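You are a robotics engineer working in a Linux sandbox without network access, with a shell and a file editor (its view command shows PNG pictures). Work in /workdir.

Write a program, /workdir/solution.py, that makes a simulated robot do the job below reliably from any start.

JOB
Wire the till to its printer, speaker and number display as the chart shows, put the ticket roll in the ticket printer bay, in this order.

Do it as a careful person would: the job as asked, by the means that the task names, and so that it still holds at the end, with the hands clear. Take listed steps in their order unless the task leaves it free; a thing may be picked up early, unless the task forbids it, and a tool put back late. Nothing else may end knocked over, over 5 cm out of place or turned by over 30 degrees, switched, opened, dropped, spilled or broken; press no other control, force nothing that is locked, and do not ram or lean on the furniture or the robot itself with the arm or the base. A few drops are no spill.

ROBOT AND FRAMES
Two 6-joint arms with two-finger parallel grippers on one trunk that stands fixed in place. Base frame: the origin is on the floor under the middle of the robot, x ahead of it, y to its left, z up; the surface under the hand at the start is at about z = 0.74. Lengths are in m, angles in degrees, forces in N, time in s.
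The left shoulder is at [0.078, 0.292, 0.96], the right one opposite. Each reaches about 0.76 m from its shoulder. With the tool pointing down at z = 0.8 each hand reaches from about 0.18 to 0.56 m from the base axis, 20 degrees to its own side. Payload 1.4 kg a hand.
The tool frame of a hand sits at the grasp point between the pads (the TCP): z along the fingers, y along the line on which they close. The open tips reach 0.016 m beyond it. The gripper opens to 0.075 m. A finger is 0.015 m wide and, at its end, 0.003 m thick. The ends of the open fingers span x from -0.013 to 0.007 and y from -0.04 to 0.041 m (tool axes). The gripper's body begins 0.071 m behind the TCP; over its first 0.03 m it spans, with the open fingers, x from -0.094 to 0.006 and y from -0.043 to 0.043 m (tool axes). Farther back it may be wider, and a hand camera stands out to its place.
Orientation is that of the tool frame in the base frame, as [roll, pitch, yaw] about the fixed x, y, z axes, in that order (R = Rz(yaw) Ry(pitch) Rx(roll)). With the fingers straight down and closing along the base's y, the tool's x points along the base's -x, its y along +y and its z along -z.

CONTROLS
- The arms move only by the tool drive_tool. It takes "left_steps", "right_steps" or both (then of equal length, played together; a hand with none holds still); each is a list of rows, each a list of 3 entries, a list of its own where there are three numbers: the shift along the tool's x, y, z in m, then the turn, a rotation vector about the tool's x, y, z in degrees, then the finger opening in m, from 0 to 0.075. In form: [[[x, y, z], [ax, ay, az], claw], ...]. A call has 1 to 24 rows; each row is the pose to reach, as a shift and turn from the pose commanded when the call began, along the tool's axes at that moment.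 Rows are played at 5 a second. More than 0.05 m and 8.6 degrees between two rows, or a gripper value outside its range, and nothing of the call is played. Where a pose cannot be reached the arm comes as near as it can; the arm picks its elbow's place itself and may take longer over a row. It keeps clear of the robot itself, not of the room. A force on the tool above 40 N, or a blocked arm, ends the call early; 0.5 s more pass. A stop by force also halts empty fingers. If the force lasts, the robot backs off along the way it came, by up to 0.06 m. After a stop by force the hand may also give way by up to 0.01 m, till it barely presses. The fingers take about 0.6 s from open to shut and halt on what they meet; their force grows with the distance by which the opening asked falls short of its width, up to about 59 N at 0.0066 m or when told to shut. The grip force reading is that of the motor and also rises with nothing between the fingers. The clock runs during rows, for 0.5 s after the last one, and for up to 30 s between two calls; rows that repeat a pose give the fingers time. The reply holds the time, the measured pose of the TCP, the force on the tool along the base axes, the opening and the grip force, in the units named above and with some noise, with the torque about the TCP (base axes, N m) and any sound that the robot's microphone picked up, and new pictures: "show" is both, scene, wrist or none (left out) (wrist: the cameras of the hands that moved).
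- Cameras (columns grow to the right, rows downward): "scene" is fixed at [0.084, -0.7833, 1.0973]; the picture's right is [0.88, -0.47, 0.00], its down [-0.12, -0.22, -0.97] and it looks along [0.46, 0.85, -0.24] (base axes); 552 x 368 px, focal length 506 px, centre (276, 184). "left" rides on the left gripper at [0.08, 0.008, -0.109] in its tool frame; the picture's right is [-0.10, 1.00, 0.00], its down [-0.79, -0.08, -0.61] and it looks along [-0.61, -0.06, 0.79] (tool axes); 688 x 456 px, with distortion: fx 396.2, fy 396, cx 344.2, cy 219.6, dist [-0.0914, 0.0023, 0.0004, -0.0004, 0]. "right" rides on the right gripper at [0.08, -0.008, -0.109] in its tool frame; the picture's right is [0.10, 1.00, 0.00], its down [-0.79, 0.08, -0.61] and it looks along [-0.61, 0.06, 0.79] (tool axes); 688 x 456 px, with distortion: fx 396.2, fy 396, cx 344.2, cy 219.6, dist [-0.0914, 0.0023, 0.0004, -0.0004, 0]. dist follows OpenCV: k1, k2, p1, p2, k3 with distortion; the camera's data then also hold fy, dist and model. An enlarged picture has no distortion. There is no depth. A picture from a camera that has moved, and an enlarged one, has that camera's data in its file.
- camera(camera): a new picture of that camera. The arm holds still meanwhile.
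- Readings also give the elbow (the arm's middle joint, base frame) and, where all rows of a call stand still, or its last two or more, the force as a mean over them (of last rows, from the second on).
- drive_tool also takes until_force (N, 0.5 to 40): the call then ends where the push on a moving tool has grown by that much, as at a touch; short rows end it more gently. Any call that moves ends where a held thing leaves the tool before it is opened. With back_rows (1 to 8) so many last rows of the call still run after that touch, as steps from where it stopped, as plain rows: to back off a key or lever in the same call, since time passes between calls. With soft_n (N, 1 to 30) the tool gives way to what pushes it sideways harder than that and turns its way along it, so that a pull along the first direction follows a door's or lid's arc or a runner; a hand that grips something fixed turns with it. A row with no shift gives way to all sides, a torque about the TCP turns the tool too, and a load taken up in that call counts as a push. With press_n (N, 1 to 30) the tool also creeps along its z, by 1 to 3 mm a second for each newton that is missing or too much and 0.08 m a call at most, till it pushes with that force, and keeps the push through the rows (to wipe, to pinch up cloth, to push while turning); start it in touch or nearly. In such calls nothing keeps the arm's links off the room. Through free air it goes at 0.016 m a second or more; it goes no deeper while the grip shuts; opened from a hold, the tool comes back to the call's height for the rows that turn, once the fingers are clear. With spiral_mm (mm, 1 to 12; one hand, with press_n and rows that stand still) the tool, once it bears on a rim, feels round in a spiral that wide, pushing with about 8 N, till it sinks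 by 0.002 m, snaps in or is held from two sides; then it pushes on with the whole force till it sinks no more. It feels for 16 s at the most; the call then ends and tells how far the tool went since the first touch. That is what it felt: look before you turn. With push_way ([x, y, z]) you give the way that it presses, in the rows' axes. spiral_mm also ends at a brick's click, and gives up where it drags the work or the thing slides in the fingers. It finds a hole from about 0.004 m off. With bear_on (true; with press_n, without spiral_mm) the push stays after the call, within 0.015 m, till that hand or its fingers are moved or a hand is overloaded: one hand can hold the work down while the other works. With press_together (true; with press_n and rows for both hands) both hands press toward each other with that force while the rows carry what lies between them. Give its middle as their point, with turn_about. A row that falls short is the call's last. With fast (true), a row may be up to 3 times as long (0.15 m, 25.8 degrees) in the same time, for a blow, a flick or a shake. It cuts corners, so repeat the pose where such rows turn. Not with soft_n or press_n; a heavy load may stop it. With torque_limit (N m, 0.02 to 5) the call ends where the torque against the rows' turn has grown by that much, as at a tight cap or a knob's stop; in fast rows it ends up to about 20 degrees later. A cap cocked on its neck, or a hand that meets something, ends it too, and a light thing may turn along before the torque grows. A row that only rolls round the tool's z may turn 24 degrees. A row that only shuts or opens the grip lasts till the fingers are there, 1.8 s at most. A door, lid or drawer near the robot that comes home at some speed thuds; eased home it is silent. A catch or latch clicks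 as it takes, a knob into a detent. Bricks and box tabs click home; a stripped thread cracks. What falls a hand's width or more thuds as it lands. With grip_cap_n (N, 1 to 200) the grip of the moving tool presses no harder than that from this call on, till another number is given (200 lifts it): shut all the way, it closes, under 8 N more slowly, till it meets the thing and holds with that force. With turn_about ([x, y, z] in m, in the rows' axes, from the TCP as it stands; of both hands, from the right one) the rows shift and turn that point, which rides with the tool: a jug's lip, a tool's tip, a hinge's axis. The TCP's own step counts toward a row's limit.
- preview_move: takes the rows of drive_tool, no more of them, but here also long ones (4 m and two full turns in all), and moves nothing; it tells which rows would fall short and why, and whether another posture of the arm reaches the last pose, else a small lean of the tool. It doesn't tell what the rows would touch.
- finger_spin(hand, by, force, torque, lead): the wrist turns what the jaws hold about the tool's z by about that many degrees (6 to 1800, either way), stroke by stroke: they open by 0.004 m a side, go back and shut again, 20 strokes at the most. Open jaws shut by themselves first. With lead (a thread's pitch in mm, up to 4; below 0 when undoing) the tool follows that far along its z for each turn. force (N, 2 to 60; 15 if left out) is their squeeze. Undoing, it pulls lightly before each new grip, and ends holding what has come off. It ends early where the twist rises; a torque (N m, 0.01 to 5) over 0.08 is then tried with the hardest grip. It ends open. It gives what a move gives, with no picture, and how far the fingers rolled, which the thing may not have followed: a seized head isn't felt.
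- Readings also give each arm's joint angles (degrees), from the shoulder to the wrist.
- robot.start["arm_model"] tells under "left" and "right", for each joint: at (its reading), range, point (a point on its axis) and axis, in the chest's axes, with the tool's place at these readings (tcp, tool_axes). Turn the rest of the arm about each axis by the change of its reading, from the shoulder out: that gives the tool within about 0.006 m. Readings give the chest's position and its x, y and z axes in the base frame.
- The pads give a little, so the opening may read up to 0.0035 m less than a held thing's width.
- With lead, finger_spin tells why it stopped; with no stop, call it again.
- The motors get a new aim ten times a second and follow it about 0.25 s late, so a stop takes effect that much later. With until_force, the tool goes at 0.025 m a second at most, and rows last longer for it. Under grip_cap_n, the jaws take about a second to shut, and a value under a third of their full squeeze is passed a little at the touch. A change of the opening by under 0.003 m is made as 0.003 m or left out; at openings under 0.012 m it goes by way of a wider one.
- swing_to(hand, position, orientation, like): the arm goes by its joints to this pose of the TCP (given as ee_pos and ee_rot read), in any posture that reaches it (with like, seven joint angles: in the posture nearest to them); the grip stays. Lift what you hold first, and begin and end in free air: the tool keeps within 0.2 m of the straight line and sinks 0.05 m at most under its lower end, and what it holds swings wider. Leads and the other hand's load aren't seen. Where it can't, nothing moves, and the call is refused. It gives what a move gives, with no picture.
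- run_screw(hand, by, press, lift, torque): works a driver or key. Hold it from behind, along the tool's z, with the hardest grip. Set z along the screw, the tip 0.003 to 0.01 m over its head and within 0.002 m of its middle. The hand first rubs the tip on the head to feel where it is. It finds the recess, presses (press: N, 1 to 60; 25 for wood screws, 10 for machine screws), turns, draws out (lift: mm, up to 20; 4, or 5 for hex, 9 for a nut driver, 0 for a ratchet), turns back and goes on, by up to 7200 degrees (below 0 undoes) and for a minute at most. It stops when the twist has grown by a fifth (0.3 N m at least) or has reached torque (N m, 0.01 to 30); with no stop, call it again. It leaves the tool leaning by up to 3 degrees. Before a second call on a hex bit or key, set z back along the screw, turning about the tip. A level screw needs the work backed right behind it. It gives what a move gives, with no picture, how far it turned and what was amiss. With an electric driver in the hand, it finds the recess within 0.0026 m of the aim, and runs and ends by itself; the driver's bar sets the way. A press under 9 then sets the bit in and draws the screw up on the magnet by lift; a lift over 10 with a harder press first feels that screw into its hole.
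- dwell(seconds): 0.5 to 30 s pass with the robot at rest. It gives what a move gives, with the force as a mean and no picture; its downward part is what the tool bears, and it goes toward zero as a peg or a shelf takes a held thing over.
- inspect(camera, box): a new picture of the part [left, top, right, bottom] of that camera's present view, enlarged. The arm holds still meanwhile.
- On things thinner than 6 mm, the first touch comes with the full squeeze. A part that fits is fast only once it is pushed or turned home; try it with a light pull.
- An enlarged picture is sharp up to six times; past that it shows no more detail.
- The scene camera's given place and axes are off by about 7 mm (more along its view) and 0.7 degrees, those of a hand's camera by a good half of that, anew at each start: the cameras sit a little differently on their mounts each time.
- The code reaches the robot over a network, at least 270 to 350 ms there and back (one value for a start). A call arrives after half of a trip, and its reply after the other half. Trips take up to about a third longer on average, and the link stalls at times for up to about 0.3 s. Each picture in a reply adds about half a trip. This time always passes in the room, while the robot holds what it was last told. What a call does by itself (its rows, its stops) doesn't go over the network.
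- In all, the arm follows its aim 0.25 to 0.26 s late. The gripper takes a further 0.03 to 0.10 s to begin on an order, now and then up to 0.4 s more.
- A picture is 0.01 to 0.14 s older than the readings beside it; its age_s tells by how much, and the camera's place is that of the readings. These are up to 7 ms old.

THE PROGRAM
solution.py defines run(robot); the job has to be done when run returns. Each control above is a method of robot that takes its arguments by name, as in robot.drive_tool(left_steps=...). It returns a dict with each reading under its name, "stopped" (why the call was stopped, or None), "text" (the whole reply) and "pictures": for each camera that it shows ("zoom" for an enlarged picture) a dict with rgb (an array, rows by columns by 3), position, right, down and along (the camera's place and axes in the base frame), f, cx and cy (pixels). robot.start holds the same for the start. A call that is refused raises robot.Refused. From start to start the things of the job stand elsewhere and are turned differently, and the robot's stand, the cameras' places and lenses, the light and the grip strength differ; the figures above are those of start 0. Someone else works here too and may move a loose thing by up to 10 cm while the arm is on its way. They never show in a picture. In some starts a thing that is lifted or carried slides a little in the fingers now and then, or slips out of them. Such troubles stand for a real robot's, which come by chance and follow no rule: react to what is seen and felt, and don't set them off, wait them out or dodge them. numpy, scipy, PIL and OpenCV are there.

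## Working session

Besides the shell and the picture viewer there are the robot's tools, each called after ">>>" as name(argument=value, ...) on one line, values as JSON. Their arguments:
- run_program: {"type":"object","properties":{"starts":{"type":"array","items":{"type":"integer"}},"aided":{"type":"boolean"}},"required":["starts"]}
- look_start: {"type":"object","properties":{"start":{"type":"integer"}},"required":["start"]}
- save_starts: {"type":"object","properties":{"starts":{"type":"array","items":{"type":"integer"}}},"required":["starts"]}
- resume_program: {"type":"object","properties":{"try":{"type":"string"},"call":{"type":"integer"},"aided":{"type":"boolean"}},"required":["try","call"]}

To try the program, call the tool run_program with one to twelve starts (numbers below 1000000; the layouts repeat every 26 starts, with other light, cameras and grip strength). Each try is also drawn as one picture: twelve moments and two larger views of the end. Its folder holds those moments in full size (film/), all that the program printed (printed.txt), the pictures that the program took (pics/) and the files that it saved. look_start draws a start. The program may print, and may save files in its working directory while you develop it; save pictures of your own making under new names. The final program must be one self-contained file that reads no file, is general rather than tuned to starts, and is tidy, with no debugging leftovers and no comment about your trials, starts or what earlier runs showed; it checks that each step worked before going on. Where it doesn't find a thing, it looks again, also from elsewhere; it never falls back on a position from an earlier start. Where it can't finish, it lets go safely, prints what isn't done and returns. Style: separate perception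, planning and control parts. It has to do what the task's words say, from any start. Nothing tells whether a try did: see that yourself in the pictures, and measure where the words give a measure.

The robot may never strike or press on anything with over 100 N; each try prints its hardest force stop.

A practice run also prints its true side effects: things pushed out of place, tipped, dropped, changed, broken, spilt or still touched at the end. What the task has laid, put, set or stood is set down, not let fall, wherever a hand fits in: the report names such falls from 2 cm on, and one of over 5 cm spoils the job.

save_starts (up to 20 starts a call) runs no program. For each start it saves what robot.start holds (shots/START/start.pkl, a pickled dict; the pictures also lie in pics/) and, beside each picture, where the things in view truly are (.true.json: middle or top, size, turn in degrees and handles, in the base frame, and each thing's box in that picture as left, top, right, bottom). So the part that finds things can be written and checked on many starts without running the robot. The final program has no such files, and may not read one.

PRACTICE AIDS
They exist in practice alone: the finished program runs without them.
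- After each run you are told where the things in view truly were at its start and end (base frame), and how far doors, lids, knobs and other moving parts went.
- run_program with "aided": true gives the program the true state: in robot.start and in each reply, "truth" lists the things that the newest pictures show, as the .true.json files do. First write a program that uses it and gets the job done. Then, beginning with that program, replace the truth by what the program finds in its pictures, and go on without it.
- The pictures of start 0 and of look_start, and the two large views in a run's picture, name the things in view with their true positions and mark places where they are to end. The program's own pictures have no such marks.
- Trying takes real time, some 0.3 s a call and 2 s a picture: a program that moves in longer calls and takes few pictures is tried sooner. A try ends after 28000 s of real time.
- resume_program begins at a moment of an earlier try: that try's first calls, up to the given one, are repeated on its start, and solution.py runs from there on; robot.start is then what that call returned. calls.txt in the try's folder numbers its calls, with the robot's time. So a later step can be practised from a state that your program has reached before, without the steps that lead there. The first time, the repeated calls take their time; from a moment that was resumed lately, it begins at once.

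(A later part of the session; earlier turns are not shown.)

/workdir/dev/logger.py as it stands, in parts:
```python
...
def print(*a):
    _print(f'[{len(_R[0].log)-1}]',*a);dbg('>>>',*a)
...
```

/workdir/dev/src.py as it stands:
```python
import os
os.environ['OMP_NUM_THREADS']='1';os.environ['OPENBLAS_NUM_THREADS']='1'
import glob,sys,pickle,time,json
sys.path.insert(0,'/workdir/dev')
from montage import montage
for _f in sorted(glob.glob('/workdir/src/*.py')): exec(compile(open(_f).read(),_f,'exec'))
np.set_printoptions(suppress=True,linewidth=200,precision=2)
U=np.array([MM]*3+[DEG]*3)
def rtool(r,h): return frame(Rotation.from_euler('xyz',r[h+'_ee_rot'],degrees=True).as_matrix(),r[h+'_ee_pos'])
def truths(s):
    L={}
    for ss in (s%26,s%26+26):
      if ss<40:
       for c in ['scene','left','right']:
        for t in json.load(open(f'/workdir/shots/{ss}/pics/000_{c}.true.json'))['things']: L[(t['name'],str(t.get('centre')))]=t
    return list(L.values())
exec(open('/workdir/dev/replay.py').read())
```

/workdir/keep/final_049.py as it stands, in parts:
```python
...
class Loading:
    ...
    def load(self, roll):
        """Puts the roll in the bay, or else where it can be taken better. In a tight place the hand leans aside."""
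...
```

View /workdir/runs/049_start1049/film.png

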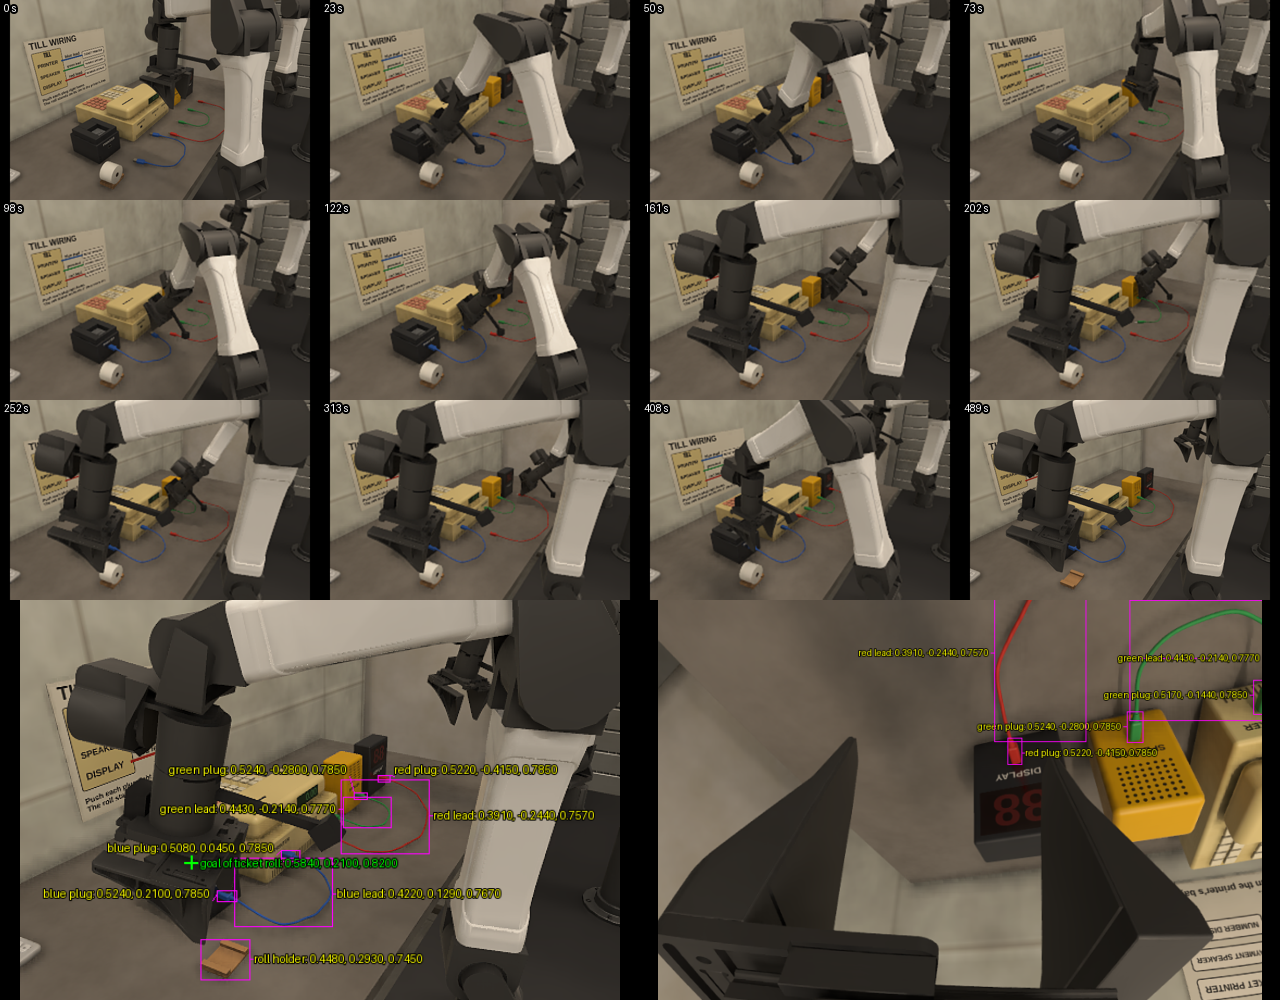

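>>> run_program(starts=[1050,1051,1052,1053,1054,1055,1056,1057,1058,1059,1060,1061])

```text
start 1050: the program ran to its end; ended at 603 s after 416 calls; force stops 0; side effects: none; picture: runs/050_start1050/film.png
truly, at the start (base frame, m): blue lead middle [0.311, 0.118, 0.743]; blue plug middle [0.377, 0.008, 0.746], turned -107.0 degrees; blue plug middle [0.427, 0.171, 0.746], turned -107.0 degrees; green lead middle [0.221, -0.184, 0.744]; green plug middle [0.244, -0.082, 0.746], turned -50.0 degrees; green plug middle [0.318, -0.189, 0.746], turned -50.0 degrees; red lead middle [0.244, -0.246, 0.742]; red plug middle [0.393, -0.092, 0.746], turned -98.0 degrees; red plug middle [0.347, -0.434, 0.746], turned -98.0 degrees; ticket roll middle [0.31, 0.407, 0.773], turned 13.0 degrees; roll holder middle [0.31, 0.406, 0.745], turned 13.0 degrees; cream till middle [0.64, -0.076, 0.808], turned -84.0 degrees
truly, at the end (base frame, m): blue lead middle [0.374, 0.077, 0.767]; blue plug middle [0.46, -0.004, 0.785], turned -84.0 degrees; blue plug middle [0.473, 0.16, 0.785], turned -90.0 degrees; green lead middle [0.4, -0.263, 0.777]; green plug middle [0.479, -0.193, 0.785], turned -84.0 degrees; green plug middle [0.474, -0.33, 0.785], turned -90.0 degrees; red lead middle [0.345, -0.295, 0.757]; red plug middle [0.469, -0.113, 0.785], turned -84.0 degrees; red plug middle [0.472, -0.465, 0.785], turned -90.0 degrees; ticket roll middle [0.535, 0.16, 0.849], turned -90.0 degrees; ticket printer bay top [0.534, 0.16, 0.82], turned -90.0 degrees; roll holder middle [0.31, 0.406, 0.745], turned 13.0 degrees
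Plugged the blue lead into the printer.
Plugged the blue lead into the till.
Plugged the green lead into the speaker.
Trying again, as the green plug has slid in the fingers.
Plugged the green lead into the till.
Plugged the red lead into the display.
Plugged the red lead into the till.
The job is done.

start 1051: the program ran to its end; ended at 511 s after 368 calls; force stops 0; side effects: none; picture: runs/050_start1051/film.png
truly, at the start (base frame, m): blue lead middle [0.341, 0.206, 0.743]; blue plug middle [0.453, 0.144, 0.746], turned -77.0 degrees; blue plug middle [0.415, 0.31, 0.746], turned -77.0 degrees; green lead middle [0.343, -0.042, 0.743]; green plug middle [0.4, 0.042, 0.746], turned -74.0 degrees; green plug middle [0.436, -0.083, 0.746], turned -74.0 degrees; red lead middle [0.291, -0.051, 0.743]; red plug middle [0.386, 0.144, 0.747], turned -78.0 degrees; red plug middle [0.448, -0.198, 0.746], turned -80.0 degrees; ticket roll middle [0.554, 0.474, 0.773], turned -10.0 degrees; ticket printer bay top [0.584, 0.36, 0.82], turned -90.0 degrees; roll holder middle [0.554, 0.474, 0.745], turned -10.0 degrees; cream till middle [0.676, 0.109, 0.808], turned -88.0 degrees
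truly, at the end (base frame, m): blue lead middle [0.422, 0.279, 0.761]; blue plug middle [0.5, 0.194, 0.784], turned -88.0 degrees; blue plug middle [0.524, 0.36, 0.785], turned -90.0 degrees; green lead middle [0.439, -0.067, 0.777]; green plug middle [0.507, 0.004, 0.785], turned -88.0 degrees; green plug middle [0.524, -0.13, 0.785], turned -89.0 degrees; red lead middle [0.387, -0.096, 0.757]; red plug middle [0.502, 0.084, 0.785], turned -88.0 degrees; red plug middle [0.522, -0.265, 0.785], turned -90.0 degrees; ticket roll middle [0.583, 0.36, 0.849], turned -91.0 degrees; ticket printer bay top [0.584, 0.36, 0.82], turned -90.0 degrees; roll holder middle [0.554, 0.474, 0.745], turned -10.0 degrees
Plugged the blue lead into the printer.
Plugged the blue lead into the till.
Plugged the green lead into the speaker.
Plugged the green lead into the till.
Plugged the red lead into the display.
Plugged the red lead into the till.
The job is done.

start 1052: the program ran to its end; ended at 542 s after 359 calls; force stops 0; side effects: none; picture: runs/050_start1052/film.png
truly, at the start (base frame, m): blue lead middle [0.378, 0.068, 0.743]; blue plug middle [0.469, -0.023, 0.746], turned -93.0 degrees; blue plug middle [0.478, 0.147, 0.746], turned -93.0 degrees; green lead middle [0.319, -0.267, 0.743]; green plug middle [0.401, -0.207, 0.746], turned -94.0 degrees; green plug middle [0.392, -0.337, 0.746], turned -94.0 degrees; red lead middle [0.251, -0.271, 0.739]; red plug middle [0.358, -0.084, 0.746], turned -83.0 degrees; red plug middle [0.399, -0.427, 0.746], turned -83.0 degrees; ticket roll middle [0.411, 0.349, 0.773], turned -29.0 degrees; ticket printer bay top [0.584, 0.11, 0.82], turned -90.0 degrees; roll holder middle [0.411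, 0.349, 0.745], turned -29.0 degrees
truly, at the end (base frame, m): blue lead middle [0.447, 0.018, 0.767]; blue plug middle [0.554, -0.066, 0.785], turned -92.0 degrees; blue plug middle [0.524, 0.11, 0.785], turned -90.0 degrees; green lead middle [0.459, -0.313, 0.777]; green plug middle [0.548, -0.256, 0.785], turned -92.0 degrees; green plug middle [0.524, -0.38, 0.785], turned -90.0 degrees; red lead middle [0.409, -0.343, 0.757]; red plug middle [0.548, -0.176, 0.785], turned -92.0 degrees; red plug middle [0.522, -0.515, 0.785], turned -90.0 degrees; ticket roll middle [0.589, 0.109, 0.849], turned -90.0 degrees; ticket printer bay top [0.584, 0.11, 0.82], turned -90.0 degrees; roll holder middle [0.411, 0.349, 0.745], turned -28.0 degrees
Plugged the blue lead into the till.
Plugged the blue lead into the printer.
Plugged the green lead into the speaker.
Plugged the green lead into the till.
Plugged the red lead into the display.
Plugged the red lead into the till.
The job is done.

start 1053: the program ran to its end; ended at 559 s after 387 calls; force stops 0; side effects: none; picture: runs/050_start1053/film.png
truly, at the start (base frame, m): blue lead middle [0.299, 0.053, 0.743]; blue plug middle [0.366, -0.056, 0.746], turned -107.0 degrees; blue plug middle [0.415, 0.107, 0.746], turned -107.0 degrees; green lead middle [0.332, -0.249, 0.743]; green plug middle [0.416, -0.192, 0.746], turned -96.0 degrees; green plug middle [0.403, -0.321, 0.746], turned -96.0 degrees; red lead middle [0.292, -0.321, 0.742]; red plug middle [0.412, -0.143, 0.746], turned -87.0 degrees; red plug middle [0.43, -0.487, 0.746], turned -87.0 degrees; ticket roll middle [0.276, 0.21, 0.773], turned -27.0 degrees; ticket printer bay top [0.534, 0.16, 0.82], turned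 -90.0 degrees; roll holder middle [0.276, 0.209, 0.745], turned -27.0 degrees; cream till middle [0.628, -0.097, 0.808], turned -87.0 degrees
truly, at the end (base frame, m): blue lead middle [0.371, 0.074, 0.767]; blue plug middle [0.451, -0.016, 0.785], turned -87.0 degrees; blue plug middle [0.474, 0.16, 0.785], turned -90.0 degrees; green lead middle [0.39, -0.271, 0.777]; green plug middle [0.462, -0.206, 0.785], turned -87.0 degrees; green plug middle [0.474, -0.33, 0.785], turned -90.0 degrees; red lead middle [0.336, -0.299, 0.757]; red plug middle [0.455, -0.126, 0.785], turned -87.0 degrees; red plug middle [0.472, -0.465, 0.785], turned -90.0 degrees; ticket roll middle [0.533, 0.16, 0.849], turned -90.0 degrees; ticket printer bay top [0.534, 0.16, 0.82], turned -90.0 degrees; roll holder middle [0.275, 0.21, 0.745], turned -27.0 degrees
Plugged the blue lead into the printer.
Plugged the blue lead into the till.
Plugged the green lead into the till.
Plugged the green lead into the speaker.
Plugged the red lead into the till.
Plugged the red lead into the display.
The job is done.

start 1054: the program ran to its end; ended at 481 s after 343 calls; force stops 0; side effects: none; picture: runs/050_start1054/film.png
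truly, at the start (base frame, m): blue lead middle [0.287, 0.283, 0.743]; blue plug middle [0.371, 0.186, 0.746], turned -97.0 degrees; blue plug middle [0.392, 0.355, 0.746], turned -97.0 degrees; green lead middle [0.298, -0.127, 0.743]; green plug middle [0.323, -0.029, 0.746], turned -54.0 degrees; green plug middle [0.399, -0.135, 0.746], turned -54.0 degrees; red lead middle [0.228, -0.098, 0.742]; red plug middle [0.373, 0.061, 0.746], turned -96.0 degrees; red plug middle [0.339, -0.283, 0.746], turned -96.0 degrees; ticket roll middle [0.468, 0.429, 0.773], turned 59.0 degrees; ticket printer bay top [0.534, 0.31, 0.82], turned -90.0 degrees; roll holder middle [0.469, 0.428, 0.745], turned 59.0 degrees; cream till middle [0.642, 0.065, 0.808], turned -87.0 degrees
truly, at the end (base frame, m): blue lead middle [0.376, 0.227, 0.767]; blue plug middle [0.464, 0.146, 0.785], turned -87.0 degrees; blue plug middle [0.473, 0.31, 0.785], turned -90.0 degrees; green lead middle [0.398, -0.113, 0.778]; green plug middle [0.475, -0.044, 0.785], turned -87.0 degrees; green plug middle [0.474, -0.18, 0.785], turned -90.0 degrees; red lead middle [0.345, -0.142, 0.757]; red plug middle [0.468, 0.036, 0.785], turned -89.0 degrees; red plug middle [0.471, -0.315, 0.785], turned -90.0 degrees; ticket roll middle [0.534, 0.31, 0.849], turned 90.0 degrees; ticket printer bay top [0.534, 0.31, 0.82], turned -90.0 degrees; roll holder middle [0.469, 0.429, 0.745], turned 59.0 degrees
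Plugged the blue lead into the till.
Plugged the blue lead into the printer.
Plugged the green lead into the speaker.
Plugged the green lead into the till.
Plugged the red lead into the display.
Plugged the red lead into the till.
The job is done.

start 1055: the program ran to its end; ended at 596 s after 400 calls; force stops 0; side effects: none; picture: runs/050_start1055/film.png
truly, at the start (base frame, m): blue lead middle [0.273, 0.316, 0.743]; blue plug middle [0.327, 0.2, 0.746], turned -114.0 degrees; blue plug middle [0.395, 0.356, 0.746], turned -114.0 degrees; green lead middle [0.347, 0.084, 0.743]; green plug middle [0.409, 0.165, 0.746], turned -77.0 degrees; green plug middle [0.438, 0.038, 0.746], turned -77.0 degrees; red lead middle [0.286, -0.071, 0.743]; red plug middle [0.398, 0.113, 0.746], turned -84.0 degrees; red plug middle [0.43, -0.231, 0.746], turned -85.0 degrees; ticket roll middle [0.379, 0.65, 0.773], turned -125.0 degrees; ticket printer bay top [0.534, 0.41, 0.82], turned -90.0 degrees; roll holder middle [0.379, 0.65, 0.745], turned -125.0 degrees
truly, at the end (base frame, m): blue lead middle [0.403, 0.325, 0.766]; blue plug middle [0.517, 0.247, 0.785], turned -98.0 degrees; blue plug middle [0.474, 0.41, 0.785], turned -90.0 degrees; green lead middle [0.408, -0.001, 0.778]; green plug middle [0.491, 0.058, 0.785], turned -98.0 degrees; green plug middle [0.474, -0.08, 0.785], turned -91.0 degrees; red lead middle [0.365, -0.03, 0.756]; red plug middle [0.5, 0.138, 0.785], turned -98.0 degrees; red plug middle [0.472, -0.215, 0.785], turned -90.0 degrees; ticket roll middle [0.535, 0.41, 0.849], turned -90.0 degrees; ticket printer bay top [0.534, 0.41, 0.82], turned -90.0 degrees; roll holder middle [0.379, 0.65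, 0.745], turned -125.0 degrees
Plugged the blue lead into the printer.
Plugged the blue lead into the till.
Plugged the green lead into the speaker.
Plugged the green lead into the till.
Plugged the red lead into the till.
Plugged the red lead into the display.
The job is done.

start 1056: the program ran to its end; ended at 526 s after 374 calls; force stops 0; side effects: none; picture: runs/050_start1056/film.png
truly, at the start (base frame, m): blue lead middle [0.301, -0.029, 0.743]; blue plug middle [0.425, -0.056, 0.746], turned -60.0 degrees; blue plug middle [0.342, 0.092, 0.746], turned -61.0 degrees; green lead middle [0.266, -0.305, 0.743]; green plug middle [0.286, -0.206, 0.746], turned -51.0 degrees; green plug middle [0.368, -0.307, 0.746], turned -51.0 degrees; red lead middle [0.247, -0.235, 0.743]; red plug middle [0.417, -0.104, 0.747], turned -108.0 degrees; red plug middle [0.322, -0.437, 0.746], turned -106.0 degrees; ticket roll middle [0.437, 0.333, 0.773], turned 90.0 degrees; ticket printer bay top [0.534, 0.16, 0.82], turned -90.0 degrees; roll holder middle [0.437, 0.333, 0.745], turned 90.0 degrees; cream till middle [0.655, -0.111, 0.808], turned -93.0 degrees
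truly, at the end (base frame, m): blue lead middle [0.388, 0.073, 0.766]; blue plug middle [0.488, -0.012, 0.785], turned -93.0 degrees; blue plug middle [0.474, 0.16, 0.785], turned -90.0 degrees; green lead middle [0.399, -0.263, 0.777]; green plug middle [0.478, -0.201, 0.785], turned -93.0 degrees; green plug middle [0.474, -0.33, 0.785], turned -90.0 degrees; red lead middle [0.351, -0.292, 0.757]; red plug middle [0.48, -0.122, 0.785], turned -93.0 degrees; red plug middle [0.472, -0.465, 0.785], turned -90.0 degrees; ticket roll middle [0.535, 0.159, 0.849], turned 90.0 degrees; ticket printer bay top [0.534, 0.16, 0.82], turned -90.0 degrees; roll holder middle [0.437, 0.333, 0.745], turned 90.0 degrees
Plugged the blue lead into the printer.
Plugged the blue lead into the till.
Plugged the green lead into the speaker.
Plugged the green lead into the till.
Plugged the red lead into the display.
Plugged the red lead into the till.
The job is done.

start 1057: the program ran to its end; ended at 522 s after 368 calls; force stops 0; side effects: none; picture: runs/050_start1057/film.png
truly, at the start (base frame, m): blue lead middle [0.329, 0.113, 0.743]; blue plug middle [0.402, 0.008, 0.746], turned -103.0 degrees; blue plug middle [0.441, 0.174, 0.746], turned -103.0 degrees; green lead middle [0.338, -0.308, 0.743]; green plug middle [0.423, -0.253, 0.746], turned -97.0 degrees; green plug middle [0.406, -0.382, 0.746], turned -97.0 degrees; red lead middle [0.232, -0.304, 0.742]; red plug middle [0.302, -0.101, 0.746], turned -72.0 degrees; red plug middle [0.407, -0.43, 0.746], turned -72.0 degrees; ticket roll middle [0.398, 0.278, 0.773], turned -106.0 degrees; ticket printer bay top [0.534, 0.16, 0.82], turned -90.0 degrees; roll holder middle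 [0.397, 0.278, 0.745], turned -106.0 degrees; cream till middle [0.655, -0.123, 0.808], turned -97.0 degrees
truly, at the end (base frame, m): blue lead middle [0.391, 0.074, 0.767]; blue plug middle [0.495, -0.012, 0.785], turned -97.0 degrees; blue plug middle [0.473, 0.16, 0.785], turned -90.0 degrees; green lead middle [0.397, -0.263, 0.777]; green plug middle [0.472, -0.201, 0.785], turned -97.0 degrees; green plug middle [0.474, -0.33, 0.785], turned -90.0 degrees; red lead middle [0.351, -0.289, 0.757]; red plug middle [0.48, -0.122, 0.785], turned -97.0 degrees; red plug middle [0.472, -0.465, 0.785], turned -90.0 degrees; ticket roll middle [0.534, 0.16, 0.849], turned -90.0 degrees; ticket printer bay top [0.534, 0.16, 0.82], turned -90.0 degrees; roll holder middle [0.398, 0.278, 0.745], turned -106.0 degrees
Plugged the blue lead into the till.
Plugged the blue lead into the printer.
Plugged the green lead into the till.
Plugged the green lead into the speaker.
Plugged the red lead into the display.
Plugged the red lead into the till.
The job is done.

start 1058: the program ran to its end; ended at 476 s after 339 calls; force stops 0; side effects: none; picture: runs/050_start1058/film.png
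truly, at the start (base frame, m): blue lead middle [0.324, 0.074, 0.743]; blue plug middle [0.418, -0.013, 0.746], turned -91.0 degrees; blue plug middle [0.422, 0.157, 0.746], turned -91.0 degrees; green lead middle [0.297, -0.176, 0.743]; green plug middle [0.366, -0.102, 0.746], turned -82.0 degrees; green plug middle [0.383, -0.231, 0.746], turned -82.0 degrees; red lead middle [0.304, -0.236, 0.742]; red plug middle [0.42, -0.055, 0.746], turned -86.0 degrees; red plug middle [0.444, -0.399, 0.746], turned -86.0 degrees; ticket roll middle [0.533, 0.474, 0.773], turned 26.0 degrees; ticket printer bay top [0.584, 0.21, 0.82], turned -90.0 degrees
truly, at the end (base frame, m): blue lead middle [0.426, 0.129, 0.766]; blue plug middle [0.516, 0.045, 0.785], turned -90.0 degrees; blue plug middle [0.524, 0.21, 0.785], turned -90.0 degrees; green lead middle [0.444, -0.214, 0.777]; green plug middle [0.517, -0.145, 0.785], turned -90.0 degrees; green plug middle [0.524, -0.28, 0.785], turned -90.0 degrees; red lead middle [0.393, -0.243, 0.757]; red plug middle [0.514, -0.065, 0.785], turned -90.0 degrees; red plug middle [0.522, -0.415, 0.785], turned -90.0 degrees; ticket roll middle [0.585, 0.211, 0.849], turned 90.0 degrees; ticket printer bay top [0.584, 0.21, 0.82], turned -90.0 degrees; roll holder middle [0.533, 0.473, 0.745], turned 26.0 degrees
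Plugged the blue lead into the printer.
Plugged the blue lead into the till.
Plugged the green lead into the speaker.
Plugged the green lead into the till.
Plugged the red lead into the display.
Plugged the red lead into the till.
The job is done.

start 1059: the program ran to its end; ended at 482 s after 343 calls; force stops 0; side effects: none; picture: runs/050_start1059/film.png
truly, at the start (base frame, m): blue lead middle [0.36, 0.221, 0.743]; blue plug middle [0.397, 0.099, 0.746], turned -122.0 degrees; blue plug middle [0.486, 0.243, 0.746], turned -122.0 degrees; green lead middle [0.314, -0.049, 0.743]; green plug middle [0.396, 0.01, 0.746], turned -94.0 degrees; green plug middle [0.386, -0.12, 0.746], turned -94.0 degrees; red lead middle [0.256, -0.131, 0.74]; red plug middle [0.378, 0.046, 0.746], turned -88.0 degrees; red plug middle [0.391, -0.299, 0.746], turned -88.0 degrees; ticket roll middle [0.38, 0.4, 0.773], turned 80.0 degrees; ticket printer bay top [0.584, 0.31, 0.82], turned -90.0 degrees; roll holder middle [0.381, 0.4, 0.745], turned 80.0 degrees
truly, at the end (base frame, m): blue lead middle [0.425, 0.221, 0.768]; blue plug middle [0.524, 0.31, 0.785], turned -90.0 degrees; green lead middle [0.444, -0.122, 0.777]; green plug middle [0.52, -0.06, 0.785], turned -87.0 degrees; green plug middle [0.524, -0.18, 0.785], turned -90.0 degrees; red lead middle [0.389, -0.153, 0.757]; red plug middle [0.514, 0.02, 0.785], turned -87.0 degrees; red plug middle [0.522, -0.315, 0.785], turned -90.0 degrees; ticket roll middle [0.585, 0.31, 0.849], turned 90.0 degrees; ticket printer bay top [0.584, 0.31, 0.82], turned -90.0 degrees; roll holder middle [0.381, 0.4, 0.745], turned 80.0 degrees
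Plugged the blue lead into the printer.
Plugged the blue lead into the till.
Plugged the green lead into the speaker.
Plugged the green lead into the till.
Plugged the red lead into the display.
Plugged the red lead into the till.
The job is done.

start 1060: the program ran to its end; ended at 654 s after 440 calls; force stops 0; side effects: none; picture: runs/050_start1060/film.png
truly, at the start (base frame, m): blue lead middle [0.277, 0.095, 0.743]; blue plug middle [0.402, 0.038, 0.746], turned -68.0 degrees; blue plug middle [0.339, 0.196, 0.746], turned -68.0 degrees; green lead middle [0.243, -0.035, 0.744]; green plug middle [0.327, 0.021, 0.746], turned -96.0 degrees; green plug middle [0.313, -0.108, 0.746], turned -96.0 degrees; red lead middle [0.293, -0.226, 0.742]; red plug middle [0.41, -0.045, 0.746], turned -86.0 degrees; red plug middle [0.433, -0.39, 0.746], turned -86.0 degrees; ticket roll middle [0.534, 0.416, 0.773], turned 134.0 degrees; ticket printer bay top [0.534, 0.26, 0.82], turned -90.0 degrees; roll holder middle [0.534, 0.416, 0.745], turned 134.0 degrees
truly, at the end (base frame, m): blue lead middle [0.403, 0.188, 0.766]; blue plug middle [0.518, 0.097, 0.785], turned -98.0 degrees; blue plug middle [0.474, 0.26, 0.785], turned -90.0 degrees; green lead middle [0.408, -0.154, 0.778]; green plug middle [0.491, -0.091, 0.785], turned -98.0 degrees; green plug middle [0.474, -0.23, 0.785], turned -90.0 degrees; red lead middle [0.365, -0.178, 0.757]; red plug middle [0.5, -0.011, 0.785], turned -98.0 degrees; red plug middle [0.472, -0.365, 0.785], turned -90.0 degrees; ticket roll middle [0.535, 0.261, 0.849], turned 90.0 degrees; ticket printer bay top [0.534, 0.26, 0.82], turned -90.0 degrees; roll holder middle [0.534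, 0.417, 0.745], turned 134.0 degrees
Plugged the blue lead into the printer.
Plugged the blue lead into the till.
Plugged the green lead into the speaker.
Plugged the green lead into the till.
Plugged the red lead into the till.
Plugged the red lead into the display.
The job is done.

start 1061: the program ran to its end; ended at 490 s after 340 calls; force stops 0; side effects: none; picture: runs/050_start1061/film.png
truly, at the start (base frame, m): blue lead middle [0.279, 0.023, 0.743]; blue plug middle [0.395, -0.032, 0.746], turned -74.0 degrees; blue plug middle [0.348, 0.131, 0.746], turned -74.0 degrees; green lead middle [0.291, -0.22, 0.743]; green plug middle [0.362, -0.146, 0.746], turned -81.0 degrees; green plug middle [0.372, -0.268, 0.746], turned -75.0 degrees; red lead middle [0.285, -0.239, 0.742]; red plug middle [0.433, -0.08, 0.746], turned -87.0 degrees; red plug middle [0.4, -0.422, 0.746], turned -98.0 degrees; ticket roll middle [0.501, 0.326, 0.773], turned 2.0 degrees; ticket printer bay top [0.534, 0.16, 0.82], turned -90.0 degrees; cream till middle [0.651, -0.106, 0.808], turned -93.0 degrees; roll holder middle [0.501, 0.325, 0.745], turned 2.0 degrees
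truly, at the end (base frame, m): blue lead middle [0.385, 0.075, 0.766]; blue plug middle [0.483, -0.008, 0.785], turned -93.0 degrees; blue plug middle [0.473, 0.16, 0.785], turned -90.0 degrees; green lead middle [0.398, -0.262, 0.777]; green plug middle [0.475, -0.198, 0.785], turned -92.0 degrees; green plug middle [0.474, -0.33, 0.785], turned -90.0 degrees; red lead middle [0.349, -0.29, 0.757]; red plug middle [0.476, -0.118, 0.785], turned -92.0 degrees; red plug middle [0.472, -0.465, 0.785], turned -90.0 degrees; ticket roll middle [0.535, 0.159, 0.849], turned 90.0 degrees; ticket printer bay top [0.534, 0.16, 0.82], turned -90.0 degrees; roll holder middle [0.5, 0.325, 0.745], turned 2.0 degrees
Plugged the blue lead into the printer.
Plugged the blue lead into the till.
Plugged the green lead into the speaker.
Plugged the green lead into the till.
Plugged the red lead into the display.
Plugged the red lead into the till.
The job is done.
```

```bash
cd /workdir; ls runs | grep -E "start(22|48|74|1036)$"; cat runs/042_start1036/printed.txt; python - <<'E'
import json,glob
for f in sorted(glob.glob('shots/22/*.true.json')+glob.glob('shots/22/*/*.true.json')):
    print(f); d=json.load(open(f)); print(json.dumps(d)[:1800])
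E
ls dev
```

```text
014_start22
015_start22
016_start22
017_start22
018_start22
024_start22
030_start48
031_start74
039_start22
042_start1036
Plugged the blue lead into the printer.
Plugged the blue lead into the till.
Trying again, as the left hand cannot reach the socket of the speaker.
Trying again, as the right hand cannot reach the socket of the speaker.
Trying again, as the right hand cannot reach the socket of the speaker.
Trying again, as the right hand cannot reach the socket of the speaker.
Not done: wiring the till to the speaker, wiring the till to the display, putting the roll in the bay.
shots/22/pics/000_left.true.json
{"time_s": 0.0, "things": [{"name": "blue lead", "centre": [0.449, -0.008, 0.743], "corners": [[0.547, 0.045, 0.746], [0.455, 0.063, 0.742], [0.402, -0.054, 0.742], [0.485, -0.113, 0.746]], "top_z": 0.746, "box": [-27, 183, 105, 273]}, {"name": "blue plug", "centre": [0.507, -0.122, 0.746], "size": [0.016, 0.012, 0.051], "yaw": -111.0, "tilt": 90, "foot_top_z": [0.74, 0.752], "box": [-22, 246, -2, 275]}, {"name": "blue plug", "centre": [0.569, 0.036, 0.746], "size": [0.016, 0.012, 0.051], "yaw": -112.0, "tilt": 90, "foot_top_z": [0.74, 0.752], "box": [97, 271, 113, 299]}, {"name": "green lead", "centre": [0.329, -0.13, 0.743], "corners": [[0.402, -0.088, 0.746], [0.338, -0.076, 0.742], [0.299, -0.173, 0.742], [0.356, -0.21, 0.746]], "top_z": 0.746}, {"name": "green plug", "centre": [0.424, -0.097, 0.746], "size": [0.012, 0.012, 0.052], "yaw": -110.0, "tilt": 90, "foot_top_z": [0.74, 0.752], "box": [-32, 202, -27, 227]}, {"name": "green plug", "centre": [0.379, -0.218, 0.746], "size": [0.012, 0.012, 0.052], "yaw": -110.0, "tilt": 90, "foot_top_z": [0.74, 0.752]}, {"name": "red lead", "centre": [0.303, -0.283, 0.743], "corners": [[0.463, -0.157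, 0.746], [0.351, -0.158, 0.743], [0.228, -0.372, 0.742], [0.363, -0.468, 0.746]], "top_z": 0.749}, {"name": "red plug", "centre": [0.482, -0.167, 0.746], "size": [0.012, 0.012, 0.048], "yaw": -117.0, "tilt": 90, "foot_top_z": [0.74, 0.752]}, {"name": "ticket roll", "centre": [0.666, 0.086, 0.773], "size": [0.044, 0.058, 0.058], "yaw": 0.0, "tilt": 2, "foot_top_z": [0.743, 0.803]}, {"name": "ticket printer bay", "top": [0.703, -0.052, 0.82], "size": [0.05, 0.064], "yaw": -135.0}, {"name": "cream till", "centre": [0.612, -0.343, 0.808], "size": [0.29, 0.32, 0.135], "yaw": -138.0, "tilt": 0, "foot_top_z": [0.74, 0.875], "box": [-31, 2
shots/22/pics/000_right.true.json
{"time_s": 0.0, "things": [{"name": "blue lead", "centre": [0.449, -0.008, 0.743], "corners": [[0.547, 0.045, 0.746], [0.455, 0.063, 0.742], [0.402, -0.054, 0.742], [0.485, -0.113, 0.746]], "top_z": 0.746, "box": [459, 141, 609, 253]}, {"name": "blue plug", "centre": [0.507, -0.122, 0.746], "size": [0.016, 0.012, 0.051], "yaw": -111.0, "tilt": 90, "foot_top_z": [0.74, 0.752], "box": [430, 222, 436, 239]}, {"name": "blue plug", "centre": [0.569, 0.036, 0.746], "size": [0.016, 0.012, 0.051], "yaw": -112.0, "tilt": 90, "foot_top_z": [0.74, 0.752], "box": [534, 250, 566, 279]}, {"name": "green lead", "centre": [0.329, -0.13, 0.743], "corners": [[0.402, -0.088, 0.746], [0.338, -0.076, 0.742], [0.299, -0.173, 0.742], [0.356, -0.21, 0.746]], "top_z": 0.746, "box": [386, 24, 532, 145]}, {"name": "green plug", "centre": [0.424, -0.097, 0.746], "size": [0.012, 0.012, 0.052], "yaw": -110.0, "tilt": 90, "foot_top_z": [0.74, 0.752], "box": [470, 141, 502, 183]}, {"name": "green plug", "centre": [0.379, -0.218, 0.746], "size": [0.012, 0.012, 0.052], "yaw": -110.0, "tilt": 90, "foot_top_z": [0.74, 0.752], "box": [363, 90, 391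, 137]}, {"name": "red lead", "centre": [0.303, -0.283, 0.743], "corners": [[0.463, -0.157, 0.746], [0.351, -0.158, 0.743], [0.228, -0.372, 0.742], [0.363, -0.468, 0.746]], "top_z": 0.749, "box": [134, -40, 448, 191]}, {"name": "red plug", "centre": [0.482, -0.167, 0.746], "size": [0.012, 0.012, 0.048], "yaw": -117.0, "tilt": 90, "foot_top_z": [0.74, 0.752], "box": [398, 187, 426, 218]}, {"name": "ticket roll", "centre": [0.666, 0.086, 0.773], "size": [0.044, 0.058, 0.058], "yaw": 0.0, "tilt": 2, "foot_top_z": [0.743, 0.803], "box": [552, 300, 591, 336]}, {"name": "ticket printer bay", "top": [0.703, -0.052, 0.82], "size": [0.05, 0.064], "yaw": -135.0}, {"name": "
shots/22/pics/000_scene.true.json
{"time_s": 0.0, "things": [{"name": "blue lead", "centre": [0.449, -0.008, 0.743], "corners": [[0.547, 0.045, 0.746], [0.455, 0.063, 0.742], [0.402, -0.054, 0.742], [0.485, -0.113, 0.746]], "top_z": 0.746, "box": [281, 255, 350, 309]}, {"name": "blue plug", "centre": [0.507, -0.122, 0.746], "size": [0.016, 0.012, 0.051], "yaw": -111.0, "tilt": 90, "foot_top_z": [0.74, 0.752], "box": [272, 250, 297, 259]}, {"name": "blue plug", "centre": [0.569, 0.036, 0.746], "size": [0.016, 0.012, 0.051], "yaw": -112.0, "tilt": 90, "foot_top_z": [0.74, 0.752], "box": [253, 297, 282, 308]}, {"name": "green lead", "centre": [0.329, -0.13, 0.743], "corners": [[0.402, -0.088, 0.746], [0.338, -0.076, 0.742], [0.299, -0.173, 0.742], [0.356, -0.21, 0.746]], "top_z": 0.746, "box": [339, 228, 381, 262]}, {"name": "green plug", "centre": [0.424, -0.097, 0.746], "size": [0.012, 0.012, 0.052], "yaw": -110.0, "tilt": 90, "foot_top_z": [0.74, 0.752], "box": [314, 253, 339, 261]}, {"name": "green plug", "centre": [0.379, -0.218, 0.746], "size": [0.012, 0.012, 0.052], "yaw": -110.0, "tilt": 90, "foot_top_z":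 [0.74, 0.752], "box": [320, 225, 342, 231]}, {"name": "red lead", "centre": [0.303, -0.283, 0.743], "corners": [[0.463, -0.157, 0.746], [0.351, -0.158, 0.743], [0.228, -0.372, 0.742], [0.363, -0.468, 0.746]], "top_z": 0.749, "box": [302, 191, 384, 248]}, {"name": "red plug", "centre": [0.482, -0.167, 0.746], "size": [0.012, 0.012, 0.048], "yaw": -117.0, "tilt": 90, "foot_top_z": [0.74, 0.752], "box": [281, 239, 303, 247]}, {"name": "ticket roll", "centre": [0.666, 0.086, 0.773], "size": [0.044, 0.058, 0.058], "yaw": 0.0, "tilt": 2, "foot_top_z": [0.743, 0.803], "box": [200, 294, 230, 333]}, {"name": "ticket printer bay", "top": [0.703, -0.052, 0.82], "size": [0.05, 0.064], "yaw": -135.0}, {"name":
P.pkl
ba.py
ba2.py
build.sh
c22.json
dbg.sh
ed.py
far.pkl
fing.py
glyph.py
kinfit.py
lib0.py
lint.py
logger.py
m0.png
m1.png
m2.png
mk_picks.py
mkres.sh
montage.py
mv.sh
picks.pkl
plugs.pkl
poses.pkl
range.pkl
range2.pkl
replay.py
sfm.py
src.py
stats.py
stats2.py
stats3.py
steps.py
t_13.py
t_22.py
t_22b.py
t_62.py
t_88.py
t_88b.py
t_bay.py
t_bay2.py
t_depth.py
t_dims.py
t_ends.py
t_enter.py
t_enter2.py
t_far.py
t_far2.py
t_far3.py
t_far4.py
t_final.py
t_hand.py
t_held.py
t_k.py
t_lag.py
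t_lag2.py
t_lag3.py
t_lay.py
t_len.py
t_out.py
t_pick.py
t_plug.py
t_prev.py
t_pull.py
t_push.py
t_range.py
t_range2.py
t_range3.py
t_range4.py
t_red.py
t_roll.py
t_roll2.py
t_roll3.py
t_roll4.py
t_row.py
t_seat.py
t_short.py
t_still.py
t_tips.py
t_tips2.py
t_track.py
t_way.py
t_world.py
tri.py
v1.py
v2.py
v3.py
v4.py
v5.py
wire.py
x0.pkl
x1.py
x10.py
x2.py
x3.py
x4.py
x5.py
x6.py
x7.py
x9.py
x_drop.py
x_drop2.py
x_roll.py
xres.py
```

View /workdir/runs/042_start1036/film.png

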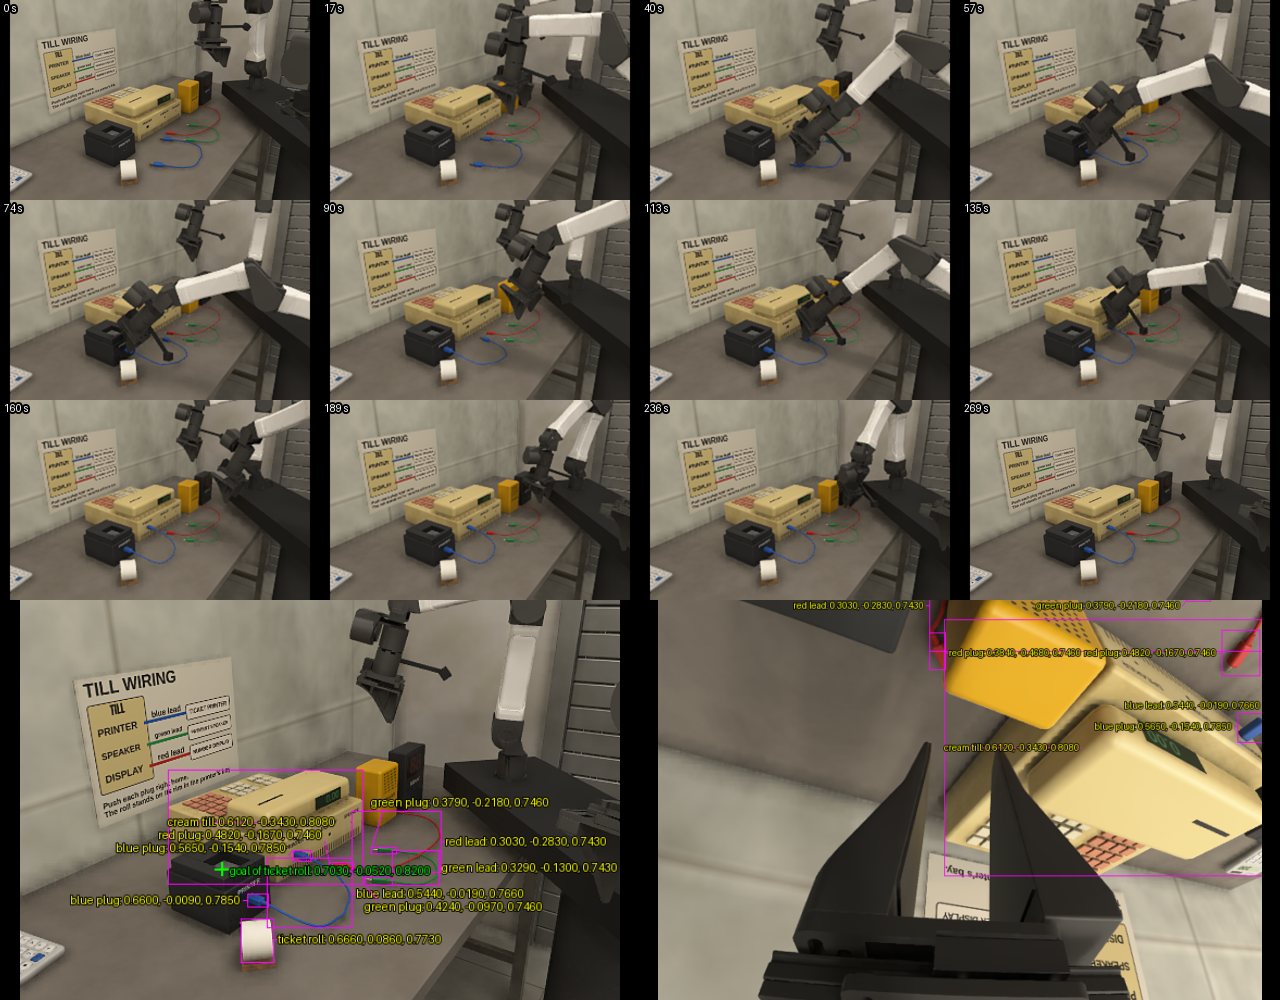

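```bash
cd /workdir; cat dev/t_22.py; echo ------; cat dev/t_22b.py; echo -----; head -c 600 dev/c22.json; echo; for r in 016 017 018 039; do echo == $r; head -c 1500 runs/${r}_start22/printed.txt; done; cat dev/x10.py
```

```text
exec(open('/workdir/dev/src.py').read())
S=pickle.load(open('/workdir/shots/22/start.pkl','rb'))
printer=level_frame(0.703-0.0495*.7071,-0.052+0.0495*.7071,-45*DEG)
B=Bearings(Kinematics(S,'right'),printer@frame(None,(0,-0.255,0)))
for d,y in (('printer',0),('speaker',-0.49),('display',-0.625)): B.expect(d,printer@frame(None,(0,y,0)))
B.note_reading(rtool(S,'right'),np.radians(S['right_joint angles'])[B.kinematics.moving])
p=Planner(B,Bench())
print(B.kinematics.points,B.kinematics.tool[:3,3])
for port in (Port('speaker',LEADS[1]),Port('display',LEADS[2])):
  print(port,B.socket(port)[:3,3])
  for t in (0,10,20,30,36,42,48):
    row=''
    for f in range(-75,76,15):
      home=B.socket(port)@frame(turn([f*DEG,0,0]))@plug_grip(t*DEG)
      room=min(p.hand_room(home,0.012),carry(home,hand_points(0.012))[:,2].min()-TABLE_Z)
      seed=np.r_[p.azimuth(home[:3,3]) * B.kinematics.axes[0, 2], np.radians([30, 100, 20, 90, 0])]
      q=p.joints(shifted(home,-0.03*B.socket(port)[:3,0]),seed)
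      row+='%4.0f/%s '%(room*1000,'---' if q is None else '%3.0f'%(q[2]/DEG))
    print('%2d'%t,row)
------
exec(open('/workdir/dev/src.py').read())
S=pickle.load(open('/workdir/shots/22/start.pkl','rb'))
printer=level_frame(0.703-0.0495*.7071,-0.052+0.0495*.7071,-45*DEG)
res=[]
for hand in HANDS:
  B=Bearings(Kinematics(S,hand),printer@frame(None,(0,-0.255,0)))
  for d,y in (('printer',0),('speaker',-0.49),('display',-0.625)): B.expect(d,printer@frame(None,(0,y,0)))
  B.note_reading(rtool(S,hand),np.radians(S[hand+'_joint angles'])[B.kinematics.moving])
  p=Planner(B,Bench());port=Port('display',LEADS[2]);K=B.kinematics
  for flip in (0,1):
    print(hand,'flip',flip,'   rolls -90..90')
    for t in range(-40,71,10):
      row=''
      for f in range(-90,91,15):
        ax=tool_axes(0,t*DEG)@turn([0,0,np.pi*flip]);tip=finger_end(1,0)[:4]@ax.T
        g=frame(ax,(-0.016-tip[:,0].max(),0,-3.8*MM-tip[:,2].min()))
        home=B.socket(port)@frame(turn([f*DEG,0,0]))@g
        room=min(p.hand_room(home,0.012),carry(home,hand_points(0.012))[:,2].min()-TABLE_Z);q=None
        if room>0.003:
          for da in (0,-0.6,0.6):
            for j6 in (0,1.5,-1.5):
              q=p.joints(home,np.r_[(p.azimuth(home[:3,3])+da)*K.axes[0,2],np.radians([30,100,20,90]),j6])
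              if q is not None: break
            if q is not None: break
        row+='   .   ' if room<=0.003 else '%3.0f/%s'%(room*1000,'---' if q is None else '%3.0f'%(q[2]/DEG))
        if q is not None: res.append((hand,flip,t,f,home.tolist()))
      if row.strip(' .'): print('%3d'%t,row)
json.dump(res,open('/workdir/dev/c22.json','w'));print(len(res))
-----
[["left", 0, 50, -75, [[-0.9777375625362574, 0.1830127018922193, 0.10264311838485732, 0.21109124557735182], [-0.06869860719217011, 0.18301270189221933, -0.9807073224545464, -0.42988441048116], [-0.19826689127414615, -0.9659258262890683, -0.16636567534280192, 0.787669672890466], [0.0, 0.0, 0.0, 1.0]]], ["left", 0, 50, -60, [[-0.9236239791560408, 0.3535533905932738, 0.14804980624087807, 0.21036260366630083], [-0.014585023811953486, 0.35355339059327384, -0.9353006345985256, -0.430613052392211], [-0.3830222215594891, -0.8660254037844386, -0.32139380484326974, 0.7901574119852898], [0.0, 0.0, 0.0, 1
== 016
[41] Plugged the blue lead into the till.
[79] Plugged the blue lead into the printer.
[117] Plugged the green lead into the till.
[157] Trying again, as no free way for the right hand.
[212] Trying again, as no free way for the right hand.
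[262] Trying again, as no free way for the right hand.
[320] Trying again, as no free way for the right hand.
[379] Trying again, as no free way for the right hand.
[441] Trying again, as no free way for the right hand.
[500] Trying again, as no free way for the right hand.
[556] Trying again, as the right arm did not get there: stopped in row 1 (right hand): the force on the tool passed its limit at 40 N (the readings are from after the stop); the commanded pose is now the measured one.
[560] Not done: wiring the till to the speaker, wiring the till to the display, putting the roll in the bay.
[560] real time 649 cpu 49
== 017
== 018
== 039
# half-inserted plug scenarios
_n=[0]
@hook(Plugging,'push_home')
def _(f,s):
    _n[0]+=1
    if _n[0] in (1,3,5):
        mode=_n[0]
        if mode==3: s.push(7*MM,2)
        if mode==5: s.push(s.lead.tip,7)
        s.push(s.offset()[0]-2*MM,0)
        if not s.snapped:
            dbg('SCENARIO',mode,s.offset()/MM)
            s.arm.set_fingers(s.lead.width+0.014);s.arm.follow([shifted(s.arm.pose,0.012*UP)]);s.arm.set_fingers(0.0) if False else None
            s.arm.reply['%s_width'%s.arm.hand]=0.0
            raise Trouble('scenario')
    return f(s)
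def run(robot):
    robot=Logged(robot)
    try:
        job=Job(robot);job.find_roll()
        print(job.wire(LEADS[0]));print(job.wire(LEADS[1]))
    except Exception: dbg(traceback.format_exc());raise
    finally: robot.save()head: cannot open 'runs/039_start22/printed.txt' for reading: No such file or directory
```

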